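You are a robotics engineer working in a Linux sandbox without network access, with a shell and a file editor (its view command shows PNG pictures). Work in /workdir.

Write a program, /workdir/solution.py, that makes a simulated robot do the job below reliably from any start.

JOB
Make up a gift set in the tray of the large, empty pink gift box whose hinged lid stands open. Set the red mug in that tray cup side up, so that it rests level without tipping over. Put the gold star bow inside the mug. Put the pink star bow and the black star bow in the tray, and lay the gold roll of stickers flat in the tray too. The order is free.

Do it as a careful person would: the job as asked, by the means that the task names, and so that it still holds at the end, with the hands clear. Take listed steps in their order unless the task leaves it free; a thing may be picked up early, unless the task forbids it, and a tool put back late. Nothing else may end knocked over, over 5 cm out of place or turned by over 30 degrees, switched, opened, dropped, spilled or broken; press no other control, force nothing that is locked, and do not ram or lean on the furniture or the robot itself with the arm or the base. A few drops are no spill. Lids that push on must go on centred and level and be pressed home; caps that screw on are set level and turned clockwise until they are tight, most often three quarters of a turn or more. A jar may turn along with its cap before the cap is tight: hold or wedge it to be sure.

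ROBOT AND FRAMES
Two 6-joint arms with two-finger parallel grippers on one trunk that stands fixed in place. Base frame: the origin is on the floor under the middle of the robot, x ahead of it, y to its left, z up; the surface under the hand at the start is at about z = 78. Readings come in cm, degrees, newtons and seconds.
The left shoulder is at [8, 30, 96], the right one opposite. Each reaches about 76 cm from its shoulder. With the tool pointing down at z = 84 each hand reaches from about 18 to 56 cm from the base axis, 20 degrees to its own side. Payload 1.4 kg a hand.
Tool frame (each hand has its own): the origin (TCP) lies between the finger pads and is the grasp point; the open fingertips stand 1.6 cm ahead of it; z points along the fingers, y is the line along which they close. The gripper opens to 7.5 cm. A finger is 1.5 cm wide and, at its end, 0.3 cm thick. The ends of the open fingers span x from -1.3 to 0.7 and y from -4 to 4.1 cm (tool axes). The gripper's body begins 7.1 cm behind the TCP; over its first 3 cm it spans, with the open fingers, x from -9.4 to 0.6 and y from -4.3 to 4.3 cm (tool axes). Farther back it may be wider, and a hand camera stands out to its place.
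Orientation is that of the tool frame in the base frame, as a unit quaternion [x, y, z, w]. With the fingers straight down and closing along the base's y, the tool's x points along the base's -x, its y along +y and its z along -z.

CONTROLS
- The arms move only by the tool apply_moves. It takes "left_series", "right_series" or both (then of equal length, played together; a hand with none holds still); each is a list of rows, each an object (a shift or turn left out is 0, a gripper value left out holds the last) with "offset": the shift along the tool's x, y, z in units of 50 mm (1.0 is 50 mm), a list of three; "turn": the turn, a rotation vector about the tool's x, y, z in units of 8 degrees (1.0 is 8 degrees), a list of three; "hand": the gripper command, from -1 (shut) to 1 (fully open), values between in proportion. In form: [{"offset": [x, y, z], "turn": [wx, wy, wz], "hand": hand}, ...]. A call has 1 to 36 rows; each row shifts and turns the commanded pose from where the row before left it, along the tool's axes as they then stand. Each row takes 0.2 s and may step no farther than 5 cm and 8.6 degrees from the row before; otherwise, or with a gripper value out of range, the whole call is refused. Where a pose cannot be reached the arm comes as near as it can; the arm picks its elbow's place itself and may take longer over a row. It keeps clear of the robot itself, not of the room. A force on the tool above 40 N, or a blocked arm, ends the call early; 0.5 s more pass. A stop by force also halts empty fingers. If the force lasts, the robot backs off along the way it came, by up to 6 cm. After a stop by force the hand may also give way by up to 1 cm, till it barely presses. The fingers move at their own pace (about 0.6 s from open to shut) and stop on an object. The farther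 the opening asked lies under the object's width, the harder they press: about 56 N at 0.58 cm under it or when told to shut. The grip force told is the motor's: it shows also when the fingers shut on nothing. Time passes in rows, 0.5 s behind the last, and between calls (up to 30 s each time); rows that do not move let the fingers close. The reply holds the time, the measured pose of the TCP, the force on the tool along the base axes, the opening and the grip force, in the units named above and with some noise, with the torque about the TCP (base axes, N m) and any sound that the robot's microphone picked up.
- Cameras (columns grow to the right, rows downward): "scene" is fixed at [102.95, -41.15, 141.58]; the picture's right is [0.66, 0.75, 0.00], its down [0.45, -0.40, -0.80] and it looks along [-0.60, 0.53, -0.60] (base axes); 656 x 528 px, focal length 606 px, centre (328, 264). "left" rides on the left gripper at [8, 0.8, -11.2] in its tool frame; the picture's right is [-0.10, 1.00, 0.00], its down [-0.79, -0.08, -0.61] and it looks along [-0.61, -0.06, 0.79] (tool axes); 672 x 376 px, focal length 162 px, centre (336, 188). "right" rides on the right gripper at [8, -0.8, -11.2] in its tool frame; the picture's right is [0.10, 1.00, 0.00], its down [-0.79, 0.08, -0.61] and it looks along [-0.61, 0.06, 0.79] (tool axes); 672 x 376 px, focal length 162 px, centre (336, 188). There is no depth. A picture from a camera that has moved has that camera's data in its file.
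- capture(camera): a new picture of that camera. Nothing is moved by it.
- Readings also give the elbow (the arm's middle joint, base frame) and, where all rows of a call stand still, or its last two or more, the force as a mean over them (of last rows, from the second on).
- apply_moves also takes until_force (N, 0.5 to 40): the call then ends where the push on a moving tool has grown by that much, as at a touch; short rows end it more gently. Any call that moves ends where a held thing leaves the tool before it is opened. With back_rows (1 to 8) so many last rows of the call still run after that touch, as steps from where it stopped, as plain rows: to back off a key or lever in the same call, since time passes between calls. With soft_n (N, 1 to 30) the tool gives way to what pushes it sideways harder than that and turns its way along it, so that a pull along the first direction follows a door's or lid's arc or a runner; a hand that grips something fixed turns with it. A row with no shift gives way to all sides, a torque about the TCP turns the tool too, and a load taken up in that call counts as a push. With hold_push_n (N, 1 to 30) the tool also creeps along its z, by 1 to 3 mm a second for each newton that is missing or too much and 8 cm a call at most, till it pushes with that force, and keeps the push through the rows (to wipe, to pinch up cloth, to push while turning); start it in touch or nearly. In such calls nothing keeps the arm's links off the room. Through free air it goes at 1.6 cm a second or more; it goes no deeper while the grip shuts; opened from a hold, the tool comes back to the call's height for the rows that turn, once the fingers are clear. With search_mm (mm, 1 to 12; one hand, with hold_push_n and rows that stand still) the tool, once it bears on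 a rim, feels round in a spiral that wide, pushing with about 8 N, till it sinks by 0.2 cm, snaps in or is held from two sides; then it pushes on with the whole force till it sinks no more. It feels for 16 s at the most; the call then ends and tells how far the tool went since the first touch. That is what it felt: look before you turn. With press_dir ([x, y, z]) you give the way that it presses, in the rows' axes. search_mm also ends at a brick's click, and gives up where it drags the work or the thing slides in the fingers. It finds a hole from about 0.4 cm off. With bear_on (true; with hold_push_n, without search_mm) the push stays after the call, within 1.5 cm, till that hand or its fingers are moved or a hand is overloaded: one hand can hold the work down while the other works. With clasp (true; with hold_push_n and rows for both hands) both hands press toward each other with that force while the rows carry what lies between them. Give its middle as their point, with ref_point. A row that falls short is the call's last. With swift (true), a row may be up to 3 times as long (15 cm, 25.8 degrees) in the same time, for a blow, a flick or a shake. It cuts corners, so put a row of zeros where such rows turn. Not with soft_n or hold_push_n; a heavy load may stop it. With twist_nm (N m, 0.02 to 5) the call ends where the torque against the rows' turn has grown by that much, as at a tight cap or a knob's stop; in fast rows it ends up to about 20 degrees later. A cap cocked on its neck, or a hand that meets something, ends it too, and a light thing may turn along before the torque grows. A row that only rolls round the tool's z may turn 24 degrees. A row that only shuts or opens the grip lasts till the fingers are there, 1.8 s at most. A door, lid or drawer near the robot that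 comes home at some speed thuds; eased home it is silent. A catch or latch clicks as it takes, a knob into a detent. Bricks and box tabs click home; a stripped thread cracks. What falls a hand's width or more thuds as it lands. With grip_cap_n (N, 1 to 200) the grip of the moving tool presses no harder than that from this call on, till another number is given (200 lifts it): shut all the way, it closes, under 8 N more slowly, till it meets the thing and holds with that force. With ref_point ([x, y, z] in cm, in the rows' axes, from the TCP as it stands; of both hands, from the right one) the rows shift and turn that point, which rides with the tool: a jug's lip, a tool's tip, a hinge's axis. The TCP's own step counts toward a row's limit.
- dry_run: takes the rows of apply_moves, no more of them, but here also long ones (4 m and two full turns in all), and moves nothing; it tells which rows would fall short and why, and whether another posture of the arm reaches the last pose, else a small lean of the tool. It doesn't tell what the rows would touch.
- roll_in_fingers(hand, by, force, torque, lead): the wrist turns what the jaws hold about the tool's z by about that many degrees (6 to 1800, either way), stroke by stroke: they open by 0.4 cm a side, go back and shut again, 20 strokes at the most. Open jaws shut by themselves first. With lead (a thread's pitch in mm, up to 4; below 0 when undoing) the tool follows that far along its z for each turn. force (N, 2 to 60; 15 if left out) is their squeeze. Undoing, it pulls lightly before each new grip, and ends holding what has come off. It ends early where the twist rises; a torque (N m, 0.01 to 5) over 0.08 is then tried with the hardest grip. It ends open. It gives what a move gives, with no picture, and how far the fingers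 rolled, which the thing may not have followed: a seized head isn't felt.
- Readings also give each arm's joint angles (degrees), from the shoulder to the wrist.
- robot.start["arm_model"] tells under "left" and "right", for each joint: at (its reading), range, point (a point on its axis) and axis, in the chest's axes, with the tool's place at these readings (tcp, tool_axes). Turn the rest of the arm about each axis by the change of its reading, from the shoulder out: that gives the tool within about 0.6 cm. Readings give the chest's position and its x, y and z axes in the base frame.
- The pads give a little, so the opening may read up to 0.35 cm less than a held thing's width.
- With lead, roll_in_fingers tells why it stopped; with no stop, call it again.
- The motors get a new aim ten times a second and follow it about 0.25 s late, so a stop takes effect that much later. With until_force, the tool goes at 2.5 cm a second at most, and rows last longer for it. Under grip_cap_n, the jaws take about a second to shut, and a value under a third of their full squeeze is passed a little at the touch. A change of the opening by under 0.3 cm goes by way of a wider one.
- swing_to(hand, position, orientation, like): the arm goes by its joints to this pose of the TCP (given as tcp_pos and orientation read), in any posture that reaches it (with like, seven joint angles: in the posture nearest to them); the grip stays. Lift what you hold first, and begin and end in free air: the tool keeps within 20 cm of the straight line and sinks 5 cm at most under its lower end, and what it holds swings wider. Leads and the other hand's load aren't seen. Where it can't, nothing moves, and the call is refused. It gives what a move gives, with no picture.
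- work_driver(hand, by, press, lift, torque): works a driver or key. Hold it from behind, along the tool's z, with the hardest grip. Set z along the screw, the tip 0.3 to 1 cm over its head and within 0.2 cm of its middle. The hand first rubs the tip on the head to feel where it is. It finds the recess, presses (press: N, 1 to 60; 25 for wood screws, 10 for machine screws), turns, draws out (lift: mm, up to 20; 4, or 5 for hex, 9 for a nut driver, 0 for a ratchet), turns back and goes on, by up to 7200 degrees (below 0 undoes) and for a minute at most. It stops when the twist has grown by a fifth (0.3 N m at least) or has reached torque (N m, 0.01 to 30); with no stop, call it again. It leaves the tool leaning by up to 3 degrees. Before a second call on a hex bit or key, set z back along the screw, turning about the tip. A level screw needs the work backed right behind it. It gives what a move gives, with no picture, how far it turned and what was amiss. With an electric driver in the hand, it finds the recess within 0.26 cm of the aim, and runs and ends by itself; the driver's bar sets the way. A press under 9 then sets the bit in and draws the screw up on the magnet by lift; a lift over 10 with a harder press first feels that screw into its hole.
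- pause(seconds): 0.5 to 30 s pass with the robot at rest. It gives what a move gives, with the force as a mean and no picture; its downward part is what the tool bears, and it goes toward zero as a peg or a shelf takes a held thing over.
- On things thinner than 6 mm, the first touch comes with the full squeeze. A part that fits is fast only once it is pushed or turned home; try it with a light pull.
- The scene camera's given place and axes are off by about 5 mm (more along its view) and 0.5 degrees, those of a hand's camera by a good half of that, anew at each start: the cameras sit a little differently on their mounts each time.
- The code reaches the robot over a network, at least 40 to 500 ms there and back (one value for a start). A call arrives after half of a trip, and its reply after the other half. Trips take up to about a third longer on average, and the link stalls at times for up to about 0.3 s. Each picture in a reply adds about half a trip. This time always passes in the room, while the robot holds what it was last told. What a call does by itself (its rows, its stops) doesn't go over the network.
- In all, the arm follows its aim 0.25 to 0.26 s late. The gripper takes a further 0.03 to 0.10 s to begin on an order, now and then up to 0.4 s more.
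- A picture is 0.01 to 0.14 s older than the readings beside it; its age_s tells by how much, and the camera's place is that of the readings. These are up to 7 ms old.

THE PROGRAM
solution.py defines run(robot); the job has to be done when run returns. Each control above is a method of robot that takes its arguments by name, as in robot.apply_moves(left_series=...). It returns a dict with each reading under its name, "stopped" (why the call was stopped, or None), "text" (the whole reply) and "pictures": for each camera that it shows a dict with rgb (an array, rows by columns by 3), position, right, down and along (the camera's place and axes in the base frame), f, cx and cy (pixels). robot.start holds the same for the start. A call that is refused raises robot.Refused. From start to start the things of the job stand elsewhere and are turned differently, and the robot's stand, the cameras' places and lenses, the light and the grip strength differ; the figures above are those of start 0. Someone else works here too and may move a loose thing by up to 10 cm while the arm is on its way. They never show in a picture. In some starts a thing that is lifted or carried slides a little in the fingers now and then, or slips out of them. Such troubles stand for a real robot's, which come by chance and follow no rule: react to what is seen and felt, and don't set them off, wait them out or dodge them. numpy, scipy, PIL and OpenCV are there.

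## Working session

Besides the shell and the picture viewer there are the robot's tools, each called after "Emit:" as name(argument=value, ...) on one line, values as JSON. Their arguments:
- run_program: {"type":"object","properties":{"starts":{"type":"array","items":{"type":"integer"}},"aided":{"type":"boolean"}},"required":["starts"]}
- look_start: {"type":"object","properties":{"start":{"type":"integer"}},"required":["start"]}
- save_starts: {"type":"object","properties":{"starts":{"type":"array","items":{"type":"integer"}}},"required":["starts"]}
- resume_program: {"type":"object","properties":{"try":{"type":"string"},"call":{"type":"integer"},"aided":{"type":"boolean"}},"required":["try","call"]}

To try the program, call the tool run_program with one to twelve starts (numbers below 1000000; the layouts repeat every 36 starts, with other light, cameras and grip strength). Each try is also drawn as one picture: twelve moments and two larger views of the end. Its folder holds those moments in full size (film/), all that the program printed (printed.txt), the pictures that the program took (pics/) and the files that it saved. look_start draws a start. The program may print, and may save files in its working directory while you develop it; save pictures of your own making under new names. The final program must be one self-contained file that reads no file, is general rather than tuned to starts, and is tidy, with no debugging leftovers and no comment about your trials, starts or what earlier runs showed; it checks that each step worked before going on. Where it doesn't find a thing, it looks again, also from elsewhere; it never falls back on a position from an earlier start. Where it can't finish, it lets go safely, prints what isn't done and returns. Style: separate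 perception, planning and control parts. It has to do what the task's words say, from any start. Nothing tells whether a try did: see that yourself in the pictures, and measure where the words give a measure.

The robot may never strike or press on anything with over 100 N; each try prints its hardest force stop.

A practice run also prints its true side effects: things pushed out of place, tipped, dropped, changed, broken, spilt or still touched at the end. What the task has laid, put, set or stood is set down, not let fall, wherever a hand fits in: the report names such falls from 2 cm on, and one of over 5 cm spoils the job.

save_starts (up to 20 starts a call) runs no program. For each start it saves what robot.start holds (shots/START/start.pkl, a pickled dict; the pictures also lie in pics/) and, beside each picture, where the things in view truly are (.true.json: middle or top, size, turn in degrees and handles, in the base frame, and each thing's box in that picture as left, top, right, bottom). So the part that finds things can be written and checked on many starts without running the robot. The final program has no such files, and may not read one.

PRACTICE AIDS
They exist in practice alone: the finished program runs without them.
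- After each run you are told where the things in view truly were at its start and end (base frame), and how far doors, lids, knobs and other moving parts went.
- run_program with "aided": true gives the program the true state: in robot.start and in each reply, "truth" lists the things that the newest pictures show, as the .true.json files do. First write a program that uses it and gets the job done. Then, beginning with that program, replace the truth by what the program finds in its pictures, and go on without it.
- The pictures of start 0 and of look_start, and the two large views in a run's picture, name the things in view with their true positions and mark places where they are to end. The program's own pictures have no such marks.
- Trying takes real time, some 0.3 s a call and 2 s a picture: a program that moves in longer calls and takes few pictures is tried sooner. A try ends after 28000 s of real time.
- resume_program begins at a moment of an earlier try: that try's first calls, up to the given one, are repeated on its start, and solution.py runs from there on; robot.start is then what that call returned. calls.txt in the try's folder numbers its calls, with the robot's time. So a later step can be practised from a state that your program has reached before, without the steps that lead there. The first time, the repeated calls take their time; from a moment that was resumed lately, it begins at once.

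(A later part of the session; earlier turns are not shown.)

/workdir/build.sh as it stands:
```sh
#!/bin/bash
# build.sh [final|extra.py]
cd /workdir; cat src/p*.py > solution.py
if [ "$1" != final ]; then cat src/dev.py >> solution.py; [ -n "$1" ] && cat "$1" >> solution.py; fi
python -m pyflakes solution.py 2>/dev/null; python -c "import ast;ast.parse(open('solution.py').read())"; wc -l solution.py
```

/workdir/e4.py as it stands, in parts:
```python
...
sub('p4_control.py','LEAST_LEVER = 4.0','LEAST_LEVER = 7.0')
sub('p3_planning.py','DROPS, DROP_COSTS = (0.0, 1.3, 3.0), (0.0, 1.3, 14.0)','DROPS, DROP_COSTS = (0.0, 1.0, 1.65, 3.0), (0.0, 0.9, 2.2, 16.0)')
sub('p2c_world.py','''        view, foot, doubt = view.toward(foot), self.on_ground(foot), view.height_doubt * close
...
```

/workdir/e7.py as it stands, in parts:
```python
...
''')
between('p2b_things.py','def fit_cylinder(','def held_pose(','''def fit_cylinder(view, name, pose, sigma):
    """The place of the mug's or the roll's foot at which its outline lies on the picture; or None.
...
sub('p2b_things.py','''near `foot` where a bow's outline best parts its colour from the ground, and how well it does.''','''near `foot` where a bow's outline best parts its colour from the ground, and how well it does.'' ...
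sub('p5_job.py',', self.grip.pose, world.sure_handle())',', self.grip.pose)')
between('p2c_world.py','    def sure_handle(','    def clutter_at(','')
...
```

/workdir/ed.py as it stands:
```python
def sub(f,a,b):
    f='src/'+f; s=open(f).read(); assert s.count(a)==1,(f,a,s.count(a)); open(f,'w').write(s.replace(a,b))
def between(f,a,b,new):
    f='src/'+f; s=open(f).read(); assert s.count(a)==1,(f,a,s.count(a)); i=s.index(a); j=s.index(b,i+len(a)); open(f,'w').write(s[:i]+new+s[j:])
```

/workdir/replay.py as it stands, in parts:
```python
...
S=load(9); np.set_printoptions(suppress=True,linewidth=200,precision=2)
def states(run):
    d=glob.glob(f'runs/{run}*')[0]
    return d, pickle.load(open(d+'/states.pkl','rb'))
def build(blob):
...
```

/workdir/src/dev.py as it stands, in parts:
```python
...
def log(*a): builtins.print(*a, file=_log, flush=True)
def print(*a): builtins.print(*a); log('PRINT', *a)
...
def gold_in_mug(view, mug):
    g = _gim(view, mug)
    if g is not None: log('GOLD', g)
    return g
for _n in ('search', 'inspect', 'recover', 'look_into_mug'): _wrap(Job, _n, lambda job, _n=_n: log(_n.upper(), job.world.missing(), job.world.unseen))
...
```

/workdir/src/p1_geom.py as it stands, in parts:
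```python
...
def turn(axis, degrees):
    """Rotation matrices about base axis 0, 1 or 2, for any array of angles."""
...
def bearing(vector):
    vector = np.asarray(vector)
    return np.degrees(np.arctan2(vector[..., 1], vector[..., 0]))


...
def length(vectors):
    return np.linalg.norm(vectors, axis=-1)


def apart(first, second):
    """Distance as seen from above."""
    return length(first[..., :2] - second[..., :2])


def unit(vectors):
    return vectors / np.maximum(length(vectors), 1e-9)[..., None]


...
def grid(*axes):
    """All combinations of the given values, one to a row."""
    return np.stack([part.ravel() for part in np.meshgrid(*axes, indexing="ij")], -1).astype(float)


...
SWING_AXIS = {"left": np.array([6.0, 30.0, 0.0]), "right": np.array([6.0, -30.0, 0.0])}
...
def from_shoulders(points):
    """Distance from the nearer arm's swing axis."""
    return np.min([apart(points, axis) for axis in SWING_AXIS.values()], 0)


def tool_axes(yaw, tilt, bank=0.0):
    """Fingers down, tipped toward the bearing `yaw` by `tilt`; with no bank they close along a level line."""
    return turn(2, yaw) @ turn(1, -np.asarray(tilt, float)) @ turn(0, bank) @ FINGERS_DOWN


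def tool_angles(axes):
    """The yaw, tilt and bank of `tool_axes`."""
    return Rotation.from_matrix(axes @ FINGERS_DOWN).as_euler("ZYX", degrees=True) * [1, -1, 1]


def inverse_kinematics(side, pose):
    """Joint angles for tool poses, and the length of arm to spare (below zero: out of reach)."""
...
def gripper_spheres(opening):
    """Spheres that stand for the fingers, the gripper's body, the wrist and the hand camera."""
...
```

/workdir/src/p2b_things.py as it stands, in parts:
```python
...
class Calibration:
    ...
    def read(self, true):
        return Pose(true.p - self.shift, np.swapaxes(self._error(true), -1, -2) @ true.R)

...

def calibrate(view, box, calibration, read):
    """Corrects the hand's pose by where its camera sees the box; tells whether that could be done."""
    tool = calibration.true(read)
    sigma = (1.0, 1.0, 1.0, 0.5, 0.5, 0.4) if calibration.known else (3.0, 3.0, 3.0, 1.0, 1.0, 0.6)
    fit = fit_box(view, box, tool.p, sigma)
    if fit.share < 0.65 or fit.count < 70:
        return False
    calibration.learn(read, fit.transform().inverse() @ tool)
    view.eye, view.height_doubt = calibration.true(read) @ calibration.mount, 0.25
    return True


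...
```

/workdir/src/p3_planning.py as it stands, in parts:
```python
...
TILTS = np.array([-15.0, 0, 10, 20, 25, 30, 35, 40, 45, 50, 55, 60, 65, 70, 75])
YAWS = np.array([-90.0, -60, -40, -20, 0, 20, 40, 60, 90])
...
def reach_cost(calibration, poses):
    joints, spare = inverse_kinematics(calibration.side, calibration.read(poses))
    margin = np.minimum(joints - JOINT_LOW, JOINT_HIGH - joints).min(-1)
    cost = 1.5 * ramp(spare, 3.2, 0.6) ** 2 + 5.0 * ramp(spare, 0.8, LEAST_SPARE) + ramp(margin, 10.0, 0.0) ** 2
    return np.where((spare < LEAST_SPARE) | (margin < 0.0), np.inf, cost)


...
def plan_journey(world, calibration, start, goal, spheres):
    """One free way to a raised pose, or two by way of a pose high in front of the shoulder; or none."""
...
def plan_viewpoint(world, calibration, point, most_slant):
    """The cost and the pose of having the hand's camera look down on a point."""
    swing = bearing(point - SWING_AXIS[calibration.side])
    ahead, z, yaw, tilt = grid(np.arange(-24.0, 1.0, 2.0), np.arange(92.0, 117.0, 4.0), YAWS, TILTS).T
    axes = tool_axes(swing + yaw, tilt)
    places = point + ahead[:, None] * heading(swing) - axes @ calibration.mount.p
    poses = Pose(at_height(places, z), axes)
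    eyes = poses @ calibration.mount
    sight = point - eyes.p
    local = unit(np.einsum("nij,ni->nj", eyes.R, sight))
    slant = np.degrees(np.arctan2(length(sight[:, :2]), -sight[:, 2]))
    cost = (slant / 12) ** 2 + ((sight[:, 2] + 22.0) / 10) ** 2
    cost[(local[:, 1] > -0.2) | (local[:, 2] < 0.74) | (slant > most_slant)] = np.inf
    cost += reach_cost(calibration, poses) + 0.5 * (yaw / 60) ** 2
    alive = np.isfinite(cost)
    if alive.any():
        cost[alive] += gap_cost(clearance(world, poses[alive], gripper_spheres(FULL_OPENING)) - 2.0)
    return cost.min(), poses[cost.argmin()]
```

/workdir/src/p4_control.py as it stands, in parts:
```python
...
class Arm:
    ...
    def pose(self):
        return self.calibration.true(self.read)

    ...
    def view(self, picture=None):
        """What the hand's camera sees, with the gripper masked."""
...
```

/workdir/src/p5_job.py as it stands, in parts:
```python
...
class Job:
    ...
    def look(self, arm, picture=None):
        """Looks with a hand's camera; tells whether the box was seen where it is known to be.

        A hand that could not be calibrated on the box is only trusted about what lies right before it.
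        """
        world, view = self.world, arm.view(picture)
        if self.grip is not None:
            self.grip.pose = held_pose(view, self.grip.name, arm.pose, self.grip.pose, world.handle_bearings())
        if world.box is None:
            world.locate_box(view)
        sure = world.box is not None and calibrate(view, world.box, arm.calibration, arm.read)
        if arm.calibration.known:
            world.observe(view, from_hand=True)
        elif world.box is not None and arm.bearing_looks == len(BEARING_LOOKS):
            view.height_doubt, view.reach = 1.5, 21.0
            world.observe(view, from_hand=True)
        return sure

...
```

View /workdir/runs/039_start1001/film/11_273s.png

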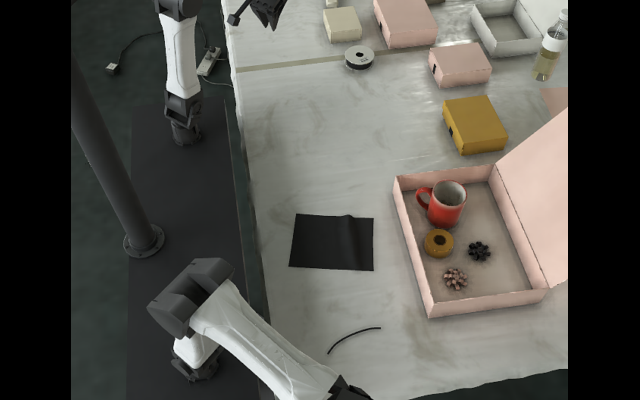

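```bash
cd /workdir && cp -r src src_bak10 && python3 - <<'EOF'
from ed import sub
sub('p2b_things.py','''def calibrate(view, box, calibration, read):
    """Corrects the hand's pose by where its camera sees the box; tells whether that could be done."""
''','''def calibrate(view, box, calibration, read, laden):
    """Corrects the hand's pose by where its camera sees the box; tells whether that could be done.

    What a laden hand holds hides much of the box; then less of its outline will do, if that fits well.
    """
''')
sub('p2b_things.py','''    if fit.share < 0.65 or fit.count < 70:
''','''    if fit.share < 0.65 or fit.count < (40 if laden and calibration.known and fit.share > 0.85 else 70):
''')
sub('p5_job.py','calibrate(view, world.box, arm.calibration, arm.read)','calibrate(view, world.box, arm.calibration, arm.read, self.grip is not None)')
sub('p3_planning.py','''    """The cost and the pose of having the hand's camera look down on a point."""
    swing = bearing(point - SWING_AXIS[calibration.side])
    ahead, z, yaw, tilt = grid(np.arange(-24.0, 1.0, 2.0), np.arange(92.0, 117.0, 4.0), YAWS, TILTS).T
    axes = tool_axes(swing + yaw, tilt)
''','''    """The cost and the pose of having the hand's camera look down on a point.

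    For a far point the hand is rolled, so that the long side of the picture reaches back under it.
    """
    swing = bearing(point - SWING_AXIS[calibration.side])
    ahead, z, yaw, tilt, roll = grid(np.arange(-24.0, 1.0, 2.0), np.arange(92.0, 117.0, 4.0), YAWS, TILTS,
                                     (-90.0, 0.0, 90.0)).T
    axes = tool_axes(swing + yaw, tilt) @ turn(2, roll)
''')
sub('p3_planning.py','''    local = unit(np.einsum("nij,ni->nj", eyes.R, sight))
    slant = np.degrees(np.arctan2(length(sight[:, :2]), -sight[:, 2]))
    cost = (slant / 12) ** 2 + ((sight[:, 2] + 22.0) / 10) ** 2
    cost[(local[:, 1] > -0.2) | (local[:, 2] < 0.74) | (slant > most_slant)] = np.inf
    cost += reach_cost(calibration, poses) + 0.5 * (yaw / 60) ** 2
''','''    right, down, along = np.einsum("nij,ni->jn", eyes.R, sight)
    in_view = (np.abs(right) < 1.55 * along) & (np.abs(down + 0.58 * along) < 0.33 * along)
    slant = np.degrees(np.arctan2(length(sight[:, :2]), -sight[:, 2]))
    cost = (slant / 12) ** 2 + ((sight[:, 2] + 22.0) / 10) ** 2 + (right / np.maximum(along, 1.0)) ** 2
    cost[~in_view | (slant > most_slant)] = np.inf
    cost += reach_cost(calibration, poses) + 0.5 * (yaw / 60) ** 2 + np.abs(roll) / 90
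''')
EOF
cat > t_vp.py <<'EOF'
from replay import *
import time
for run in [r.split('/')[1] for r in sorted(glob.glob('runs/03[5-8]_*'))]:
    d,st=states(run); o=run
    first=next(e for e in st if pickle.loads(e[3])['bow_let_go'] is not None)
    for e in (first,st[-1]):
        W,A,g=build(e[3]); p=W.things[S.MUG].p+2*S.UP
        t=time.time(); vs=[S.plan_viewpoint(W,a.calibration,p,25.) for a in A.values()]; t=time.time()-t
        k=int(np.argmin([c for c,_ in vs])); c,pose=vs[k]; a=list(A.values())[k]
        o+=f" | r{S.from_shoulders(p):.0f} {a.side[0]} {c:.1f}"
        if np.isfinite(c):
            eye=pose@a.calibration.mount; s=p-eye.p
            paths=S.plan_journey(W,a.calibration,a.pose,pose,S.gripper_spheres(a.opening))
            J=np.vstack([S.inverse_kinematics(a.side,a.calibration.read(q))[0] for q in paths]) if paths else np.zeros((1,6))
            o+=f" z{pose.p[2]:.0f} {S.tool_angles(pose.R).round().astype(int)} sl{np.degrees(np.arctan2(np.hypot(*s[:2]),-s[2])):.0f} P{len(paths)} m{np.minimum(J-S.JOINT_LOW,S.JOINT_HIGH-J).min():.0f}"
    print(o,'%.1f'%t)
EOF
python3 t_vp.py | cut -c10-
```

```text
303 | r71 r 5.5 z92 [142   0 -45] sl11 P1 m2 | r69 r 5.1 z96 [ 89   0 -50] sl14 P1 m20 0.4
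309 | r63 l 3.5 z92 [-118    0   35] sl10 P1 m20 | r67 r 4.9 z96 [130   0 -50] sl14 P1 m22 0.4
327 | r71 l 6.4 z96 [-123    0   55] sl19 P1 m24 | r69 r 5.5 z96 [152   0 -50] sl10 P1 m10 0.4
328 | r61 r 3.0 z92 [118   0 -30] sl5 P1 m20 | r55 r 2.6 z92 [ 78   0 -10] sl5 P1 m17 0.4
333 | r64 l 3.2 z92 [-127    0   35] sl5 P1 m16 | r68 r 4.5 z92 [144   0 -45] sl6 P1 m6 0.4
339 | r69 r 5.6 z96 [140   0 -55] sl10 P1 m7 | r69 r 5.0 z96 [107   0 -50] sl10 P1 m6 0.4
341 | r63 l 3.8 z92 [-116    0   40] sl11 P1 m23 | r68 r 4.9 z96 [151   0 -50] sl10 P1 m7 0.3
343 | r55 r 2.6 z92 [116   0 -10] sl5 P1 m19 | r54 r 2.5 z92 [ 80   0 -10] sl0 P1 m16 0.4
345 | r63 l 3.4 z92 [-119    0   40] sl5 P1 m19 | r68 r 5.2 z96 [149   0 -50] sl10 P1 m5 0.4
354 | r67 l 4.7 z92 [-138    0   50] sl6 P1 m6 | r70 r 5.7 z96 [152   0 -55] sl10 P1 m6 0.4
375 | r74 r 5.7 z96 [143   0 -55] sl10 P1 m6 | r71 r 5.0 z96 [ 92   0 -50] sl14 P1 m19 0.4
381 | r63 l 3.4 z92 [-118    0   40] sl5 P1 m21 | r68 r 5.0 z96 [130   0 -50] sl14 P1 m21 0.3
396 | r55 l 2.6 z92 [-119    0   10] sl5 P1 m20 | r68 l 4.6 z92 [-134    0   50] sl12 P1 m21 0.3
397 | r63 l 3.5 z92 [-126    0   40] sl5 P1 m24 | r63 r 3.1 z92 [117   0 -35] sl5 P1 m20 0.3
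398 | r61 l 3.4 z92 [-112    0   40] sl5 P1 m21 | r66 r 4.5 z92 [158   0 -45] sl6 P1 m4 0.5
401 | r59 l 3.1 z92 [-113    0   35] sl5 P1 m21 | r64 l 4.1 z92 [-136    0   45] sl11 P1 m22 0.5
402 | r52 l 2.6 z92 [-123    0   20] sl0 P1 m12 | r54 r 2.7 z92 [115   0 -20] sl5 P1 m19 0.3
403 | r55 l 2.7 z92 [-117    0   20] sl5 P1 m22 | r67 l 5.0 z96 [-154    0   50] sl10 P1 m6 0.3
404 | r47 l 2.4 z92 [-106    0   10] sl0 P1 m11 | r57 r 2.9 z92 [138   0 -30] sl5 P1 m22 0.3
406 | r45 l 2.4 z92 [-98   0   0] sl0 P1 m9 | r67 r 4.2 z92 [123   0 -45] sl11 P1 m16 0.3
407 | r57 l 2.7 z92 [-121    0   20] sl5 P1 m19 | r62 r 3.2 z92 [137   0 -35] sl5 P1 m22 0.3
408 | r62 l 3.4 z92 [-118    0   40] sl5 P1 m23 | r66 l 4.5 z92 [-155    0   45] sl6 P1 m5 0.3
409 | r62 l 3.1 z92 [-114    0   35] sl5 P1 m23 | r68 l 4.1 z92 [-155    0   45] sl6 P1 m7 0.3
410 | r74 l 7.4 z100 [-129    0   60] sl21 P1 m28 | r66 r 4.0 z92 [114   0 -40] sl11 P1 m21 0.4
412 | r56 l 2.7 z92 [-121    0   20] sl5 P1 m22 | r70 l 5.5 z96 [-153    0   55] sl10 P1 m10 0.4
414 | r50 l 2.4 z92 [-120    0    0] sl0 P1 m8 | r62 r 3.3 z92 [136   0 -35] sl5 P1 m3 0.3
416 | r60 r 3.1 z92 [122   0 -30] sl5 P1 m20 | r66 r 4.5 z92 [ 84   0 -50] sl11 P1 m22 0.4
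418 | r50 l 2.5 z92 [ 96   0 -10] sl0 P1 m16 | r66 l 5.2 z92 [-159    0   45] sl11 P1 m4 0.4
419 | r60 l 3.1 z92 [-119    0   35] sl5 P1 m20 | r65 l 4.0 z92 [-136    0   45] sl11 P1 m21 0.5
420 | r51 l 2.4 z92 [-110    0    0] sl0 P1 m9 | r69 l 4.9 z92 [-156    0   50] sl6 P1 m5 0.4
421 | r51 l 2.5 z92 [-123    0   10] sl0 P1 m15 | r55 r 2.6 z92 [117   0 -10] sl5 P1 m12 0.4
422 | r62 l 3.8 z92 [-110    0   40] sl11 P1 m21 | r66 l 4.9 z96 [-135    0   50] sl14 P1 m22 0.4
423 | r58 l 2.7 z92 [-124    0   20] sl5 P1 m19 | r67 l 4.0 z92 [-156    0   45] sl6 P1 m8 0.4
424 | r54 l 2.5 z92 [-103    0   10] sl0 P1 m18 | r62 l 3.1 z92 [-125    0   30] sl5 P1 m18 0.4
425 | r63 l 3.8 z92 [-121    0   40] sl11 P1 m20 | r65 l 4.4 z92 [-137    0   45] sl11 P1 m20 0.5
427 | r48 l 2.4 z92 [-110    0    0] sl0 P1 m8 | r53 r 2.6 z92 [134   0 -10] sl5 P1 m12 0.4
428 | r52 l 2.6 z92 [-109    0   10] sl5 P1 m20 | r59 r 3.0 z92 [135   0 -30] sl5 P1 m20 0.4
429 | r52 l 2.4 z92 [100   0 -10] sl0 P1 m18 | r65 l 4.0 z92 [-158    0   40] sl6 P1 m5 0.5
430 | r64 l 4.2 z92 [-132    0   45] sl11 P1 m23 | r60 r 3.4 z92 [131   0 -40] sl6 P1 m21 0.5
431 | r47 l 2.4 z92 [-100    0   10] sl0 P1 m15 | r61 r 3.3 z92 [134   0 -35] sl5 P1 m21 0.5
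432 | r52 l 2.6 z92 [-120    0   10] sl0 P1 m14 | r65 l 4.3 z92 [-136    0   45] sl11 P1 m19 0.5
433 | r63 l 3.5 z92 [-126    0   30] sl10 P1 m22 | r63 r 3.4 z92 [114   0 -40] sl5 P1 m20 0.5
434 | r61 l 3.4 z92 [-113    0   40] sl5 P1 m20 | r69 r 4.9 z96 [138   0 -50] sl10 P1 m7 0.4
435 | r72 l 6.1 z96 [-123    0   55] sl19 P1 m26 | r69 r 5.0 z96 [150   0 -50] sl10 P1 m9 0.5
436 | r62 r 3.0 z92 [118   0 -30] sl6 P1 m18 | r59 r 2.8 z92 [ 83   0 -25] sl5 P1 m22 0.5
437 | r59 l 3.1 z92 [-115    0   30] sl5 P1 m19 | r65 l 4.2 z92 [-137    0   45] sl11 P1 m20 0.5
438 | r55 l 2.6 z92 [-123    0   20] sl0 P1 m12 | r64 r 3.8 z92 [114   0 -40] sl11 P1 m22 0.5
439 | r56 l 2.8 z92 [-118    0   25] sl5 P1 m22 | r67 l 4.8 z96 [-155    0   45] sl9 P1 m5 0.5
```

```bash
cd /workdir && python3 - <<'EOF'
from ed import sub
sub('dev.py',"""    if g is not None: log('GOLD', g)
""","""    if g is not None or apart(view.eye.p, mug.p) < 9: log('GOLD', g, round(float(apart(view.eye.p, mug.p)), 1))
""")
EOF
./build.sh; for l in 30 3 15 21 29 34 4 19 14 9 17; do echo -n "$((468+l)) "; done; echo $((504+30))
```

```text
2237 solution.py
498 471 483 489 497 502 472 487 482 477 485 534
```

Emit:
run_program(starts=[498,471,483,489,497,502,472,487,482,477,485,534], aided=true)

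```text
start 498: the program ran to its end; ended at 289 s after 214 calls; force stops 0; side effects: none; picture: runs/040_start498/film.png
truly, at the start (base frame, cm): mug middle [71.1, 20.7, 82.7], turned -151.0 degrees; pink large magnetic gift box tray top [77.0, -14.0, 78.2], turned -92.0 degrees; star bow middle [42.6, 27.2, 78.9], turned 63.0 degrees; star bow middle [47.5, 6.8, 78.9], turned 105.0 degrees; star bow middle [35.2, 13.1, 78.9], turned 102.0 degrees; seal sticker roll middle [53.3, -21.8, 79.5], turned 87.0 degrees; cord offcut middle [46.9, -32.0, 78.2]; black rag middle [47.4, -8.0, 78.2]; ribbon spool middle [68.0, 54.0, 79.4], turned -164.0 degrees; large magnetic gift box middle [77.0, -14.0, 81.5], turned -92.0 degrees
truly, at the end (base frame, cm): mug middle [69.9, -4.6, 83.0], turned -142.0 degrees; pink large magnetic gift box tray top [77.0, -14.0, 78.2], turned -92.0 degrees; star bow middle [83.0, -21.4, 79.2], turned 46.0 degrees; star bow middle [70.8, -20.1, 79.2], turned 34.0 degrees; seal sticker roll middle [72.9, -12.6, 79.8], turned 72.0 degrees; cord offcut middle [46.9, -32.0, 78.2]; ribbon spool middle [68.0, 54.0, 79.4], turned -164.0 degrees
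truly, parts that move: gold magnetic gift box lid turns from 0 (shut) to 125 (open) degrees: -0 at the start, -0 to -0 on the way, -0 at the end; pink sliding gift box drawer slides from 0 (shut) to 100 (open) mm: -0 at the start, -0 to -0 on the way, -0 at the end; pink sliding gift box ribbon tab turns from -150 (shut) to 150 (open) degrees: -0 at the start, -0 to -0 on the way, -0 at the end; pink large magnetic gift box lid turns from 0 (shut) to 125 (open) degrees: 125 at the start, 125 to 125 on the way, 125 at the end; pink large magnetic gift box ribbon tab turns from -150 (shut) to 150 (open) degrees: -124.6 at the start, -124.6 to -124.6 on the way, -124.6 at the end; gold magnetic gift box ribbon tab turns from -150 (shut) to 150 (open) degrees: 0 at the start, 0 to 0 on the way, 0 at the end; pink magnetic gift box lid turns from 0 (shut) to 125 (open) degrees: -0 at the start, -0 to -0 on the way, -0 at the end
The gift set is made up.

start 471: the program ran to its end; ended at 315 s after 221 calls; force stops 0; side effects: none; picture: runs/040_start471/film.png
truly, at the start (base frame, cm): mug middle [74.0, 13.6, 82.7], turned -168.0 degrees; pink large magnetic gift box tray top [77.0, -14.0, 78.2], turned -92.0 degrees; star bow middle [48.6, 20.0, 78.9], turned 79.0 degrees; star bow middle [49.0, 7.2, 78.9], turned -103.0 degrees; star bow middle [36.9, 20.1, 78.9], turned 146.0 degrees; seal sticker roll middle [43.4, -21.8, 79.5], turned 170.0 degrees; cord offcut middle [46.9, -32.0, 78.2]; black rag middle [47.4, -8.0, 78.2]; ribbon spool middle [68.0, 54.0, 79.4], turned -164.0 degrees; large magnetic gift box middle [77.0, -14.0, 81.5], turned -92.0 degrees
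truly, at the end (base frame, cm): mug middle [72.7, -4.9, 83.0], turned 176.0 degrees; pink large magnetic gift box tray top [77.0, -14.0, 78.2], turned -92.0 degrees; star bow middle [70.7, -20.6, 79.2], turned -135.0 degrees; star bow middle [74.8, -26.7, 79.2], turned 50.0 degrees; seal sticker roll middle [74.5, -14.2, 79.8], turned 173.0 degrees; cord offcut middle [46.9, -32.0, 78.2]; ribbon spool middle [68.0, 54.0, 79.4], turned -164.0 degrees
truly, parts that move: gold magnetic gift box lid turns from 0 (shut) to 125 (open) degrees: -0 at the start, -0 to -0 on the way, -0 at the end; gold magnetic gift box ribbon tab turns from -150 (shut) to 150 (open) degrees: 0 at the start, 0 to 0 on the way, 0 at the end; pink sliding gift box ribbon tab turns from -150 (shut) to 150 (open) degrees: -0 at the start, -0 to -0 on the way, -0 at the end; pink large magnetic gift box lid turns from 0 (shut) to 125 (open) degrees: 125 at the start, 125 to 125 on the way, 125 at the end; pink sliding gift box drawer slides from 0 (shut) to 100 (open) mm: -0 at the start, -0 to -0 on the way, -0 at the end; pink large magnetic gift box ribbon tab turns from -150 (shut) to 150 (open) degrees: -124.6 at the start, -124.6 to -124.6 on the way, -124.6 at the end
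Setback: the right arm was stopped: stopped in row 8 (right hand): the held thing left the tool; the commanded pose is now the measured one
The gift set is made up.

start 483: the program ran to its end; ended at 253 s after 168 calls; force stops 0; side effects: none; picture: runs/040_start483/film.png
truly, at the start (base frame, cm): mug middle [73.2, -15.2, 82.7], turned 154.0 degrees; pink large magnetic gift box tray top [77.0, -44.0, 78.2], turned -92.0 degrees; star bow middle [51.9, 4.3, 78.9], turned -41.0 degrees; star bow middle [55.9, -16.9, 78.9], turned 94.0 degrees; star bow middle [36.9, -23.7, 78.9], turned 21.0 degrees; seal sticker roll middle [47.6, -52.0, 79.5], turned -65.0 degrees; black rag middle [47.4, -38.0, 78.2]; sliding gift box middle [66.0, 40.0, 80.2], turned -180.0 degrees; ribbon spool middle [68.0, 24.0, 79.4], turned -164.0 degrees; cord offcut middle [46.9, -62.0, 78.2]; smoothing block middle [66.0, 57.0, 79.1], turned -100.0 degrees; pink magnetic gift box ribbon tab middle [78.3, 38.0, 79.6], turned to 0.0 degrees (shut -150.0, open 150.0); large magnetic gift box middle [77.0, -44.0, 81.5], turned -92.0 degrees
truly, at the end (base frame, cm): mug middle [70.2, -53.8, 83.0], turned 127.0 degrees; pink large magnetic gift box tray top [77.0, -44.0, 78.2], turned -92.0 degrees; star bow middle [71.1, -55.2, 79.9], turned -171.0 degrees; star bow middle [71.4, -37.4, 79.2], turned 71.0 degrees; star bow middle [74.7, -31.7, 79.2], turned 27.0 degrees; seal sticker roll middle [72.9, -45.2, 79.8], turned -9.0 degrees; cord offcut middle [46.9, -62.0, 78.2]; black rag middle [47.4, -38.0, 78.2]; smoothing block middle [66.0, 57.0, 79.1], turned -100.0 degrees; sliding gift box middle [66.0, 40.0, 80.2], turned -180.0 degrees
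truly, parts that move: pink magnetic gift box ribbon tab turns from -150 (shut) to 150 (open) degrees: 0 at the start, 0 to 0 on the way, 0 at the end; gold magnetic gift box ribbon tab turns from -150 (shut) to 150 (open) degrees: 0 at the start, 0 to 0 on the way, 0 at the end; pink sliding gift box ribbon tab turns from -150 (shut) to 150 (open) degrees: -0 at the start, -0 to -0 on the way, -0 at the end; gold magnetic gift box lid turns from 0 (shut) to 125 (open) degrees: -0 at the start, -0 to -0 on the way, -0 at the end; pink large magnetic gift box lid turns from 0 (shut) to 125 (open) degrees: 125 at the start, 125 to 125 on the way, 125 at the end; pink sliding gift box drawer slides from 0 (shut) to 100 (open) mm: -0 at the start, -0 to -0 on the way, -0 at the end; pink large magnetic gift box ribbon tab turns from -150 (shut) to 150 (open) degrees: -124.6 at the start, -124.6 to -124.6 on the way, -124.6 at the end
The gift set is made up.

start 489: the program ran to its end; ended at 328 s after 211 calls; force stops 0; side effects: none; picture: runs/040_start489/film.png
truly, at the start (base frame, cm): mug middle [65.6, 19.9, 82.7], turned -158.0 degrees; pink large magnetic gift box tray top [77.0, -14.0, 78.2], turned -92.0 degrees; star bow middle [49.4, 38.6, 78.9], turned 42.0 degrees; star bow middle [54.1, 10.6, 78.9], turned -24.0 degrees; star bow middle [34.8, 11.6, 78.9], turned -61.0 degrees; seal sticker roll middle [45.1, -23.3, 79.5], turned -67.0 degrees; cord offcut middle [46.9, -32.0, 78.2]; black rag middle [47.4, -8.0, 78.2]; ribbon spool middle [68.0, 54.0, 79.4], turned -164.0 degrees; large magnetic gift box middle [77.0, -14.0, 81.5], turned -92.0 degrees
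truly, at the end (base frame, cm): mug middle [69.8, -5.6, 83.0], turned 81.0 degrees; pink large magnetic gift box tray top [77.0, -14.0, 78.2], turned -92.0 degrees; star bow middle [72.9, -20.4, 79.2], turned -57.0 degrees; star bow middle [73.3, -26.3, 79.2], turned -133.0 degrees; seal sticker roll middle [74.5, -14.1, 79.8], turned -69.0 degrees; cord offcut middle [46.9, -32.0, 78.2]; ribbon spool middle [68.0, 54.0, 79.4], turned -164.0 degrees
truly, parts that move: pink magnetic gift box ribbon tab turns from -150 (shut) to 150 (open) degrees: 0 at the start, 0 to 0 on the way, 0 at the end; pink sliding gift box ribbon tab turns from -150 (shut) to 150 (open) degrees: -0 at the start, -0 to -0 on the way, -0 at the end; gold magnetic gift box ribbon tab turns from -150 (shut) to 150 (open) degrees: 0 at the start, 0 to 0 on the way, 0 at the end; gold magnetic gift box lid turns from 0 (shut) to 125 (open) degrees: -0 at the start, -0 to -0 on the way, -0 at the end; pink sliding gift box drawer slides from 0 (shut) to 100 (open) mm: -0 at the start, -0 to -0 on the way, -0 at the end; pink large magnetic gift box lid turns from 0 (shut) to 125 (open) degrees: 125 at the start, 125 to 125 on the way, 125 at the end; pink large magnetic gift box ribbon tab turns from -150 (shut) to 150 (open) degrees: -124.6 at the start, -124.6 to -124.6 on the way, -124.6 at the end
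The gift set is made up.

start 497: the program ran to its end; ended at 340 s after 180 calls; force stops 0; side effects: none; picture: runs/040_start497/film.png
truly, at the start (base frame, cm): mug middle [65.8, 18.1, 82.7], turned 157.0 degrees; pink large magnetic gift box tray top [67.0, -9.0, 78.2], turned -92.0 degrees; star bow middle [38.4, 43.9, 78.9], turned -132.0 degrees; star bow middle [33.4, 15.0, 78.9], turned -86.0 degrees; star bow middle [23.9, 29.3, 78.9], turned 79.0 degrees; seal sticker roll middle [26.4, -23.5, 79.5], turned -172.0 degrees; cord offcut middle [36.9, -27.0, 78.2]; black rag middle [37.4, -3.0, 78.2]; ribbon spool middle [58.0, 59.0, 79.4], turned -164.0 degrees; large magnetic gift box middle [67.0, -9.0, 81.5], turned -92.0 degrees; gold magnetic gift box lid middle [80.8, 25.0, 82.9], turned to -0.0 degrees (shut 0.0, open 125.0); magnetic gift box middle [82.0, 25.0, 80.5], turned -90.0 degrees; pink sliding gift box ribbon tab middle [78.4, 49.0, 80.3], turned to -0.0 degrees (shut -150.0, open 150.0)
truly, at the end (base frame, cm): mug middle [63.6, 0.3, 83.0], turned 147.0 degrees; pink large magnetic gift box tray top [67.0, -9.0, 78.2], turned -92.0 degrees; star bow middle [64.9, -18.7, 79.2], turned -174.0 degrees; star bow middle [70.2, -12.3, 79.2], turned 44.0 degrees; seal sticker roll middle [61.5, -8.7, 79.8], turned 131.0 degrees; ribbon spool middle [58.0, 59.0, 79.4], turned -164.0 degrees; sliding gift box middle [56.0, 75.0, 80.2], turned -180.0 degrees; cord offcut middle [36.9, -27.0, 78.2]
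truly, parts that move: gold magnetic gift box lid turns from 0 (shut) to 125 (open) degrees: -0 at the start, -0 to -0 on the way, -0 at the end; pink sliding gift box ribbon tab turns from -150 (shut) to 150 (open) degrees: -0 at the start, -0 to -0 on the way, -0 at the end; pink magnetic gift box ribbon tab turns from -150 (shut) to 150 (open) degrees: 0 at the start, 0 to 0 on the way, 0 at the end; gold magnetic gift box ribbon tab turns from -150 (shut) to 150 (open) degrees: 0 at the start, 0 to 0 on the way, 0 at the end; pink large magnetic gift box lid turns from 0 (shut) to 125 (open) degrees: 125 at the start, 125 to 125 on the way, 125 at the end; pink large magnetic gift box ribbon tab turns from -150 (shut) to 150 (open) degrees: -124.6 at the start, -124.6 to -124.6 on the way, -124.6 at the end; pink sliding gift box drawer slides from 0 (shut) to 100 (open) mm: -0 at the start, -0 to -0 on the way, -0 at the end
The gift set is made up.

start 502: the program ran to its end; ended at 335 s after 208 calls; force stops 0; side effects: none; picture: runs/040_start502/film.png
truly, at the start (base frame, cm): mug middle [65.9, 8.3, 82.7], turned 75.0 degrees; pink large magnetic gift box tray top [67.0, -19.0, 78.2], turned -92.0 degrees; star bow middle [39.2, 26.3, 78.9], turned -105.0 degrees; star bow middle [29.1, 11.9, 78.9], turned -103.0 degrees; star bow middle [29.0, 20.8, 78.9], turned -172.0 degrees; seal sticker roll middle [34.3, -27.4, 79.5], turned -105.0 degrees; cord offcut middle [36.9, -37.0, 78.2]; black rag middle [37.4, -13.0, 78.2]; ribbon spool middle [58.0, 49.0, 79.4], turned -164.0 degrees; large magnetic gift box middle [67.0, -19.0, 81.5], turned -92.0 degrees; sliding gift box middle [56.0, 65.0, 80.2], turned -180.0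 degrees; gold magnetic gift box ribbon tab middle [75.8, 15.0, 79.3], turned to 0.0 degrees (shut -150.0, open 150.0); pink sliding gift box ribbon tab middle [78.4, 39.0, 80.3], turned to -0.0 degrees (shut -150.0, open 150.0); gold magnetic gift box lid middle [80.8, 15.0, 82.9], turned to -0.0 degrees (shut 0.0, open 125.0); pink magnetic gift box ribbon tab middle [68.3, 63.0, 79.6], turned to 0.0 degrees (shut -150.0, open 150.0)
truly, at the end (base frame, cm): mug middle [70.1, -28.5, 83.0], turned 21.0 degrees; pink large magnetic gift box tray top [67.0, -19.0, 78.2], turned -92.0 degrees; star bow middle [68.8, -28.5, 79.9], turned -170.0 degrees; star bow middle [63.6, -9.7, 79.2], turned 158.0 degrees; star bow middle [59.4, -28.3, 79.2], turned 109.0 degrees; seal sticker roll middle [61.3, -18.5, 79.8], turned -97.0 degrees; cord offcut middle [36.9, -37.0, 78.2]; sliding gift box middle [56.0, 65.0, 80.2], turned -180.0 degrees; ribbon spool middle [58.0, 49.0, 79.4], turned -164.0 degrees; smoothing block middle [56.0, 82.0, 79.1], turned -100.0 degrees
truly, parts that move: gold magnetic gift box ribbon tab turns from -150 (shut) to 150 (open) degrees: 0 at the start, 0 to 0 on the way, 0 at the end; pink sliding gift box ribbon tab turns from -150 (shut) to 150 (open) degrees: -0 at the start, -0 to -0 on the way, -0 at the end; gold magnetic gift box lid turns from 0 (shut) to 125 (open) degrees: -0 at the start, -0 to -0 on the way, -0 at the end; pink magnetic gift box ribbon tab turns from -150 (shut) to 150 (open) degrees: 0 at the start, 0 to 0 on the way, 0 at the end; pink large magnetic gift box lid turns from 0 (shut) to 125 (open) degrees: 125 at the start, 125 to 125 on the way, 125 at the end; pink sliding gift box drawer slides from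 0 (shut) to 100 (open) mm: -0 at the start, -0 to -0 on the way, -0 at the end; pink large magnetic gift box ribbon tab turns from -150 (shut) to 150 (open) degrees: -124.6 at the start, -124.6 to -124.6 on the way, -124.6 at the end; pink magnetic gift box lid turns from 0 (shut) to 125 (open) degrees: -0 at the start, -0 to -0 on the way, -0 at the end
Setback: the pink star bow needs another grasp
The gift set is made up.

start 472: the program ran to its end; ended at 633 s after 385 calls; force stops 0; side effects: none; picture: runs/040_start472/film.png
truly, at the start (base frame, cm): mug middle [67.0, -20.1, 82.7], turned 64.0 degrees; pink large magnetic gift box tray top [51.6, -57.3, 78.2], turned -137.0 degrees; star bow middle [64.1, 3.0, 78.9], turned -150.0 degrees; star bow middle [58.0, -26.6, 78.9], turned -50.0 degrees; star bow middle [37.7, -14.2, 78.9], turned -1.0 degrees; seal sticker roll middle [26.7, -44.5, 79.5], turned 52.0 degrees; black rag middle [34.9, -32.1, 78.2]; cord offcut middle [17.6, -48.7, 78.2]; large magnetic gift box middle [51.6, -57.3, 81.5], turned -137.0 degrees
truly, at the end (base frame, cm): mug middle [50.3, -65.5, 83.0], turned 17.0 degrees; pink large magnetic gift box tray top [51.6, -57.3, 78.2], turned -137.0 degrees; star bow middle [64.1, 3.0, 78.9], turned -150.0 degrees; star bow middle [55.5, -47.5, 79.2], turned -94.0 degrees; star bow middle [49.9, -54.3, 79.2], turned -54.0 degrees; seal sticker roll middle [40.5, -57.8, 79.8], turned 28.0 degrees; cord offcut middle [17.6, -48.7, 78.2]; large magnetic gift box middle [51.6, -57.3, 81.5], turned -137.0 degrees; black rag middle [34.9, -32.1, 78.2]; pink large magnetic gift box lid middle [65.8, -72.5, 96.8], turned to 125.0 degrees (shut 0.0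, open 125.0)
truly, parts that move: pink large magnetic gift box lid turns from 0 (shut) to 125 (open) degrees: 125 at the start, 125 to 125 on the way, 125 at the end; pink large magnetic gift box ribbon tab turns from -150 (shut) to 150 (open) degrees: -124.6 at the start, -124.6 to -124.6 on the way, -124.6 at the end; gold magnetic gift box lid turns from 0 (shut) to 125 (open) degrees: -0 at the start, -0 to -0 on the way, -0 at the end; pink sliding gift box ribbon tab turns from -150 (shut) to 150 (open) degrees: -0 at the start, -0 to -0 on the way, -0 at the end; gold magnetic gift box ribbon tab turns from -150 (shut) to 150 (open) degrees: 0 at the start, 0 to 0 on the way, 0 at the end; pink sliding gift box drawer slides from 0 (shut) to 100 (open) mm: -0 at the start, -0 to -0 on the way, -0 at the end
Setback: the gold star bow is not where it was
Setback: the gold star bow is not where it was
Not done: gold star bow

start 487: the program ran to its end; ended at 275 s after 173 calls; force stops 0; side effects: none; picture: runs/040_start487/film.png
truly, at the start (base frame, cm): mug middle [58.5, -25.2, 82.7], turned -121.0 degrees; pink large magnetic gift box tray top [51.6, -57.3, 78.2], turned -137.0 degrees; star bow middle [63.8, -12.2, 78.9], turned -61.0 degrees; star bow middle [40.9, -19.2, 78.9], turned -29.0 degrees; star bow middle [50.2, 1.3, 78.9], turned -12.0 degrees; seal sticker roll middle [27.6, -45.7, 79.5], turned -179.0 degrees; black rag middle [34.9, -32.1, 78.2]; cord offcut middle [17.6, -48.7, 78.2]; large magnetic gift box middle [51.6, -57.3, 81.5], turned -137.0 degrees; gold magnetic gift box ribbon tab middle [81.8, -39.4, 79.3], turned to 0.0 degrees (shut -150.0, open 150.0)
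truly, at the end (base frame, cm): mug middle [50.3, -57.2, 83.0], turned -160.0 degrees; pink large magnetic gift box tray top [51.6, -57.3, 78.2], turned -137.0 degrees; star bow middle [52.0, -56.8, 79.9], turned -91.0 degrees; star bow middle [47.1, -65.8, 79.2], turned -86.0 degrees; star bow middle [40.9, -59.4, 79.2], turned -108.0 degrees; seal sticker roll middle [54.1, -47.6, 79.8], turned 158.0 degrees; cord offcut middle [17.6, -48.7, 78.2]; large magnetic gift box middle [51.6, -57.3, 81.5], turned -137.0 degrees; black rag middle [34.9, -32.1, 78.2]; pink large magnetic gift box lid middle [65.8, -72.5, 96.8], turned to 125.0 degrees (shut 0.0, open 125.0)
truly, parts that move: gold magnetic gift box ribbon tab turns from -150 (shut) to 150 (open) degrees: 0 at the start, 0 to 0 on the way, 0 at the end; pink large magnetic gift box lid turns from 0 (shut) to 125 (open) degrees: 125 at the start, 125 to 125 on the way, 125 at the end; gold magnetic gift box lid turns from 0 (shut) to 125 (open) degrees: -0 at the start, -0 to -0 on the way, -0 at the end; pink sliding gift box ribbon tab turns from -150 (shut) to 150 (open) degrees: -0 at the start, -0 to -0 on the way, -0 at the end; pink large magnetic gift box ribbon tab turns from -150 (shut) to 150 (open) degrees: -124.6 at the start, -124.6 to -124.6 on the way, -124.6 at the end
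The gift set is made up.

start 482: the program ran to its end; ended at 358 s after 214 calls; force stops 0; side effects: none; picture: runs/040_start482/film.png
truly, at the start (base frame, cm): mug middle [72.9, 5.5, 82.7], turned 170.0 degrees; pink large magnetic gift box tray top [72.0, -19.0, 78.2], turned -92.0 degrees; star bow middle [49.3, 24.2, 78.9], turned 54.0 degrees; star bow middle [43.1, 13.6, 78.9], turned 102.0 degrees; star bow middle [33.8, 22.5, 78.9], turned -106.0 degrees; seal sticker roll middle [53.4, -40.2, 79.5], turned 17.0 degrees; cord offcut middle [41.9, -37.0, 78.2]; black rag middle [42.4, -13.0, 78.2]; ribbon spool middle [63.0, 49.0, 79.4], turned -164.0 degrees; large magnetic gift box middle [72.0, -19.0, 81.5], turned -92.0 degrees; sliding gift box middle [61.0, 65.0, 80.2], turned -180.0 degrees
truly, at the end (base frame, cm): mug middle [72.9, -23.0, 83.0], turned 71.0 degrees; pink large magnetic gift box tray top [72.0, -19.0, 78.2], turned -92.0 degrees; star bow middle [72.7, -24.2, 79.9], turned -75.0 degrees; star bow middle [64.7, -29.5, 79.2], turned 60.0 degrees; star bow middle [67.5, -17.0, 79.2], turned -155.0 degrees; seal sticker roll middle [68.3, -9.0, 79.8], turned 30.0 degrees; cord offcut middle [41.9, -37.0, 78.2]; sliding gift box middle [61.0, 65.0, 80.2], turned -180.0 degrees; ribbon spool middle [63.0, 49.0, 79.4], turned -164.0 degrees; smoothing block middle [61.0, 82.0, 79.1], turned -100.0 degrees
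truly, parts that move: gold magnetic gift box lid turns from 0 (shut) to 125 (open) degrees: -0 at the start, -0 to -0 on the way, -0 at the end; gold magnetic gift box ribbon tab turns from -150 (shut) to 150 (open) degrees: 0 at the start, 0 to 0 on the way, 0 at the end; pink sliding gift box ribbon tab turns from -150 (shut) to 150 (open) degrees: -0 at the start, -0 to -0 on the way, -0 at the end; pink sliding gift box drawer slides from 0 (shut) to 100 (open) mm: -0 at the start, -0 to -0 on the way, -0 at the end; pink large magnetic gift box lid turns from 0 (shut) to 125 (open) degrees: 125 at the start, 125 to 125 on the way, 125 at the end; pink large magnetic gift box ribbon tab turns from -150 (shut) to 150 (open) degrees: -124.6 at the start, -124.6 to -124.6 on the way, -124.6 at the end
The gift set is made up.

start 477: the program ran to its end; ended at 374 s after 222 calls; force stops 0; side effects: none; picture: runs/040_start477/film.png
truly, at the start (base frame, cm): mug middle [68.2, 11.4, 82.7], turned -12.0 degrees; pink large magnetic gift box tray top [77.0, -24.0, 78.2], turned -92.0 degrees; star bow middle [48.2, 26.7, 78.9], turned -3.0 degrees; star bow middle [47.2, 1.4, 78.9], turned 101.0 degrees; star bow middle [35.8, 20.6, 78.9], turned 178.0 degrees; seal sticker roll middle [49.4, -32.3, 79.5], turned -128.0 degrees; cord offcut middle [46.9, -42.0, 78.2]; black rag middle [47.4, -18.0, 78.2]; ribbon spool middle [68.0, 44.0, 79.4], turned -164.0 degrees; large magnetic gift box middle [77.0, -24.0, 81.5], turned -92.0 degrees; sliding gift box middle [66.0, 60.0, 80.2], turned -180.0 degrees
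truly, at the end (base frame, cm): mug middle [73.5, -13.5, 83.0], turned -9.0 degrees; pink large magnetic gift box tray top [77.0, -24.0, 78.2], turned -92.0 degrees; star bow middle [74.1, -34.4, 79.2], turned 62.0 degrees; star bow middle [69.2, -28.7, 79.2], turned 116.0 degrees; seal sticker roll middle [72.9, -22.4, 79.8], turned -119.0 degrees; cord offcut middle [46.9, -42.0, 78.2]; sliding gift box middle [66.0, 60.0, 80.2], turned -180.0 degrees; ribbon spool middle [68.0, 44.0, 79.4], turned -164.0 degrees; black rag middle [47.4, -18.0, 78.2]
truly, parts that move: gold magnetic gift box ribbon tab turns from -150 (shut) to 150 (open) degrees: 0 at the start, 0 to 0 on the way, 0 at the end; pink magnetic gift box ribbon tab turns from -150 (shut) to 150 (open) degrees: 0 at the start, 0 to 0 on the way, 0 at the end; pink sliding gift box ribbon tab turns from -150 (shut) to 150 (open) degrees: -0 at the start, -0 to -0 on the way, -0 at the end; gold magnetic gift box lid turns from 0 (shut) to 125 (open) degrees: -0 at the start, -0 to -0 on the way, -0 at the end; pink sliding gift box drawer slides from 0 (shut) to 100 (open) mm: -0 at the start, -0 to -0 on the way, -0 at the end; pink large magnetic gift box lid turns from 0 (shut) to 125 (open) degrees: 125 at the start, 125 to 125 on the way, 125 at the end; pink large magnetic gift box ribbon tab turns from -150 (shut) to 150 (open) degrees: -124.6 at the start, -124.7 to -124.6 on the way, -124.7 at the end
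Setback: the pink star bow is not where it was
The gift set is made up.

start 485: the program ran to its end; ended at 281 s after 201 calls; force stops 0; side effects: none; picture: runs/040_start485/film.png
truly, at the start (base frame, cm): mug middle [70.3, 26.0, 82.7], turned 47.0 degrees; pink large magnetic gift box tray top [77.0, -14.0, 78.2], turned -92.0 degrees; star bow middle [54.6, 25.4, 78.9], turned 136.0 degrees; star bow middle [51.1, 5.6, 78.9], turned 65.0 degrees; star bow middle [43.6, 16.7, 78.9], turned -7.0 degrees; seal sticker roll middle [47.8, -24.5, 79.5], turned 38.0 degrees; cord offcut middle [46.9, -32.0, 78.2]; black rag middle [47.4, -8.0, 78.2]; ribbon spool middle [68.0, 54.0, 79.4], turned -164.0 degrees; large magnetic gift box middle [77.0, -14.0, 81.5], turned -92.0 degrees
truly, at the end (base frame, cm): mug middle [71.0, -4.2, 83.0], turned 16.0 degrees; pink large magnetic gift box tray top [77.0, -14.0, 78.2], turned -92.0 degrees; star bow middle [74.3, -10.2, 79.2], turned 42.0 degrees; star bow middle [73.3, -17.4, 79.2], turned -68.0 degrees; seal sticker roll middle [72.5, -25.2, 79.8], turned 35.0 degrees; cord offcut middle [46.9, -32.0, 78.2]; ribbon spool middle [68.0, 54.0, 79.4], turned -164.0 degrees
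truly, parts that move: gold magnetic gift box lid turns from 0 (shut) to 125 (open) degrees: -0 at the start, -0 to -0 on the way, -0 at the end; pink sliding gift box ribbon tab turns from -150 (shut) to 150 (open) degrees: -0 at the start, -0 to -0 on the way, -0 at the end; pink sliding gift box drawer slides from 0 (shut) to 100 (open) mm: -0 at the start, -0 to -0 on the way, -0 at the end; pink large magnetic gift box lid turns from 0 (shut) to 125 (open) degrees: 125 at the start, 125 to 125 on the way, 125 at the end; pink large magnetic gift box ribbon tab turns from -150 (shut) to 150 (open) degrees: -124.6 at the start, -124.6 to -124.6 on the way, -124.6 at the end; gold magnetic gift box ribbon tab turns from -150 (shut) to 150 (open) degrees: 0 at the start, 0 to 0 on the way, 0 at the end
The gift set is made up.

start 534: the program ran to its end; ended at 442 s after 284 calls; force stops 0; side effects: none; picture: runs/040_start534/film.png
truly, at the start (base frame, cm): mug middle [71.1, 20.7, 82.7], turned -151.0 degrees; pink large magnetic gift box tray top [77.0, -14.0, 78.2], turned -92.0 degrees; star bow middle [42.6, 27.2, 78.9], turned 63.0 degrees; star bow middle [47.5, 6.8, 78.9], turned 105.0 degrees; star bow middle [35.2, 13.1, 78.9], turned 102.0 degrees; seal sticker roll middle [53.3, -21.8, 79.5], turned 87.0 degrees; cord offcut middle [46.9, -32.0, 78.2]; black rag middle [47.4, -8.0, 78.2]; ribbon spool middle [68.0, 54.0, 79.4], turned -164.0 degrees; large magnetic gift box middle [77.0, -14.0, 81.5], turned -92.0 degrees
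truly, at the end (base frame, cm): mug middle [71.7, -4.3, 83.0], turned -145.0 degrees; pink large magnetic gift box tray top [76.9, -14.0, 78.2], turned -92.0 degrees; star bow middle [74.4, -26.1, 79.2], turned 29.0 degrees; star bow middle [70.3, -20.2, 79.2], turned 35.0 degrees; seal sticker roll middle [72.3, -12.8, 79.8], turned 112.0 degrees; cord offcut middle [46.9, -32.0, 78.2]; ribbon spool middle [68.0, 54.0, 79.4], turned -164.0 degrees; sliding gift box middle [66.0, 70.0, 80.2], turned -180.0 degrees
truly, parts that move: gold magnetic gift box lid turns from 0 (shut) to 125 (open) degrees: -0 at the start, -0 to -0 on the way, -0 at the end; pink sliding gift box drawer slides from 0 (shut) to 100 (open) mm: -0 at the start, -0 to -0 on the way, -0 at the end; pink sliding gift box ribbon tab turns from -150 (shut) to 150 (open) degrees: -0 at the start, -0 to -0 on the way, -0 at the end; pink large magnetic gift box lid turns from 0 (shut) to 125 (open) degrees: 125 at the start, 125 to 125 on the way, 125 at the end; pink large magnetic gift box ribbon tab turns from -150 (shut) to 150 (open) degrees: -124.6 at the start, -125 to -124.6 on the way, -125 at the end; gold magnetic gift box ribbon tab turns from -150 (shut) to 150 (open) degrees: 0 at the start, 0 to 0 on the way, 0 at the end; pink magnetic gift box lid turns from 0 (shut) to 125 (open) degrees: -0 at the start, -0 to -0 on the way, -0 at the end
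Setback: the red mug met something on its way down
The gift set is made up.
```

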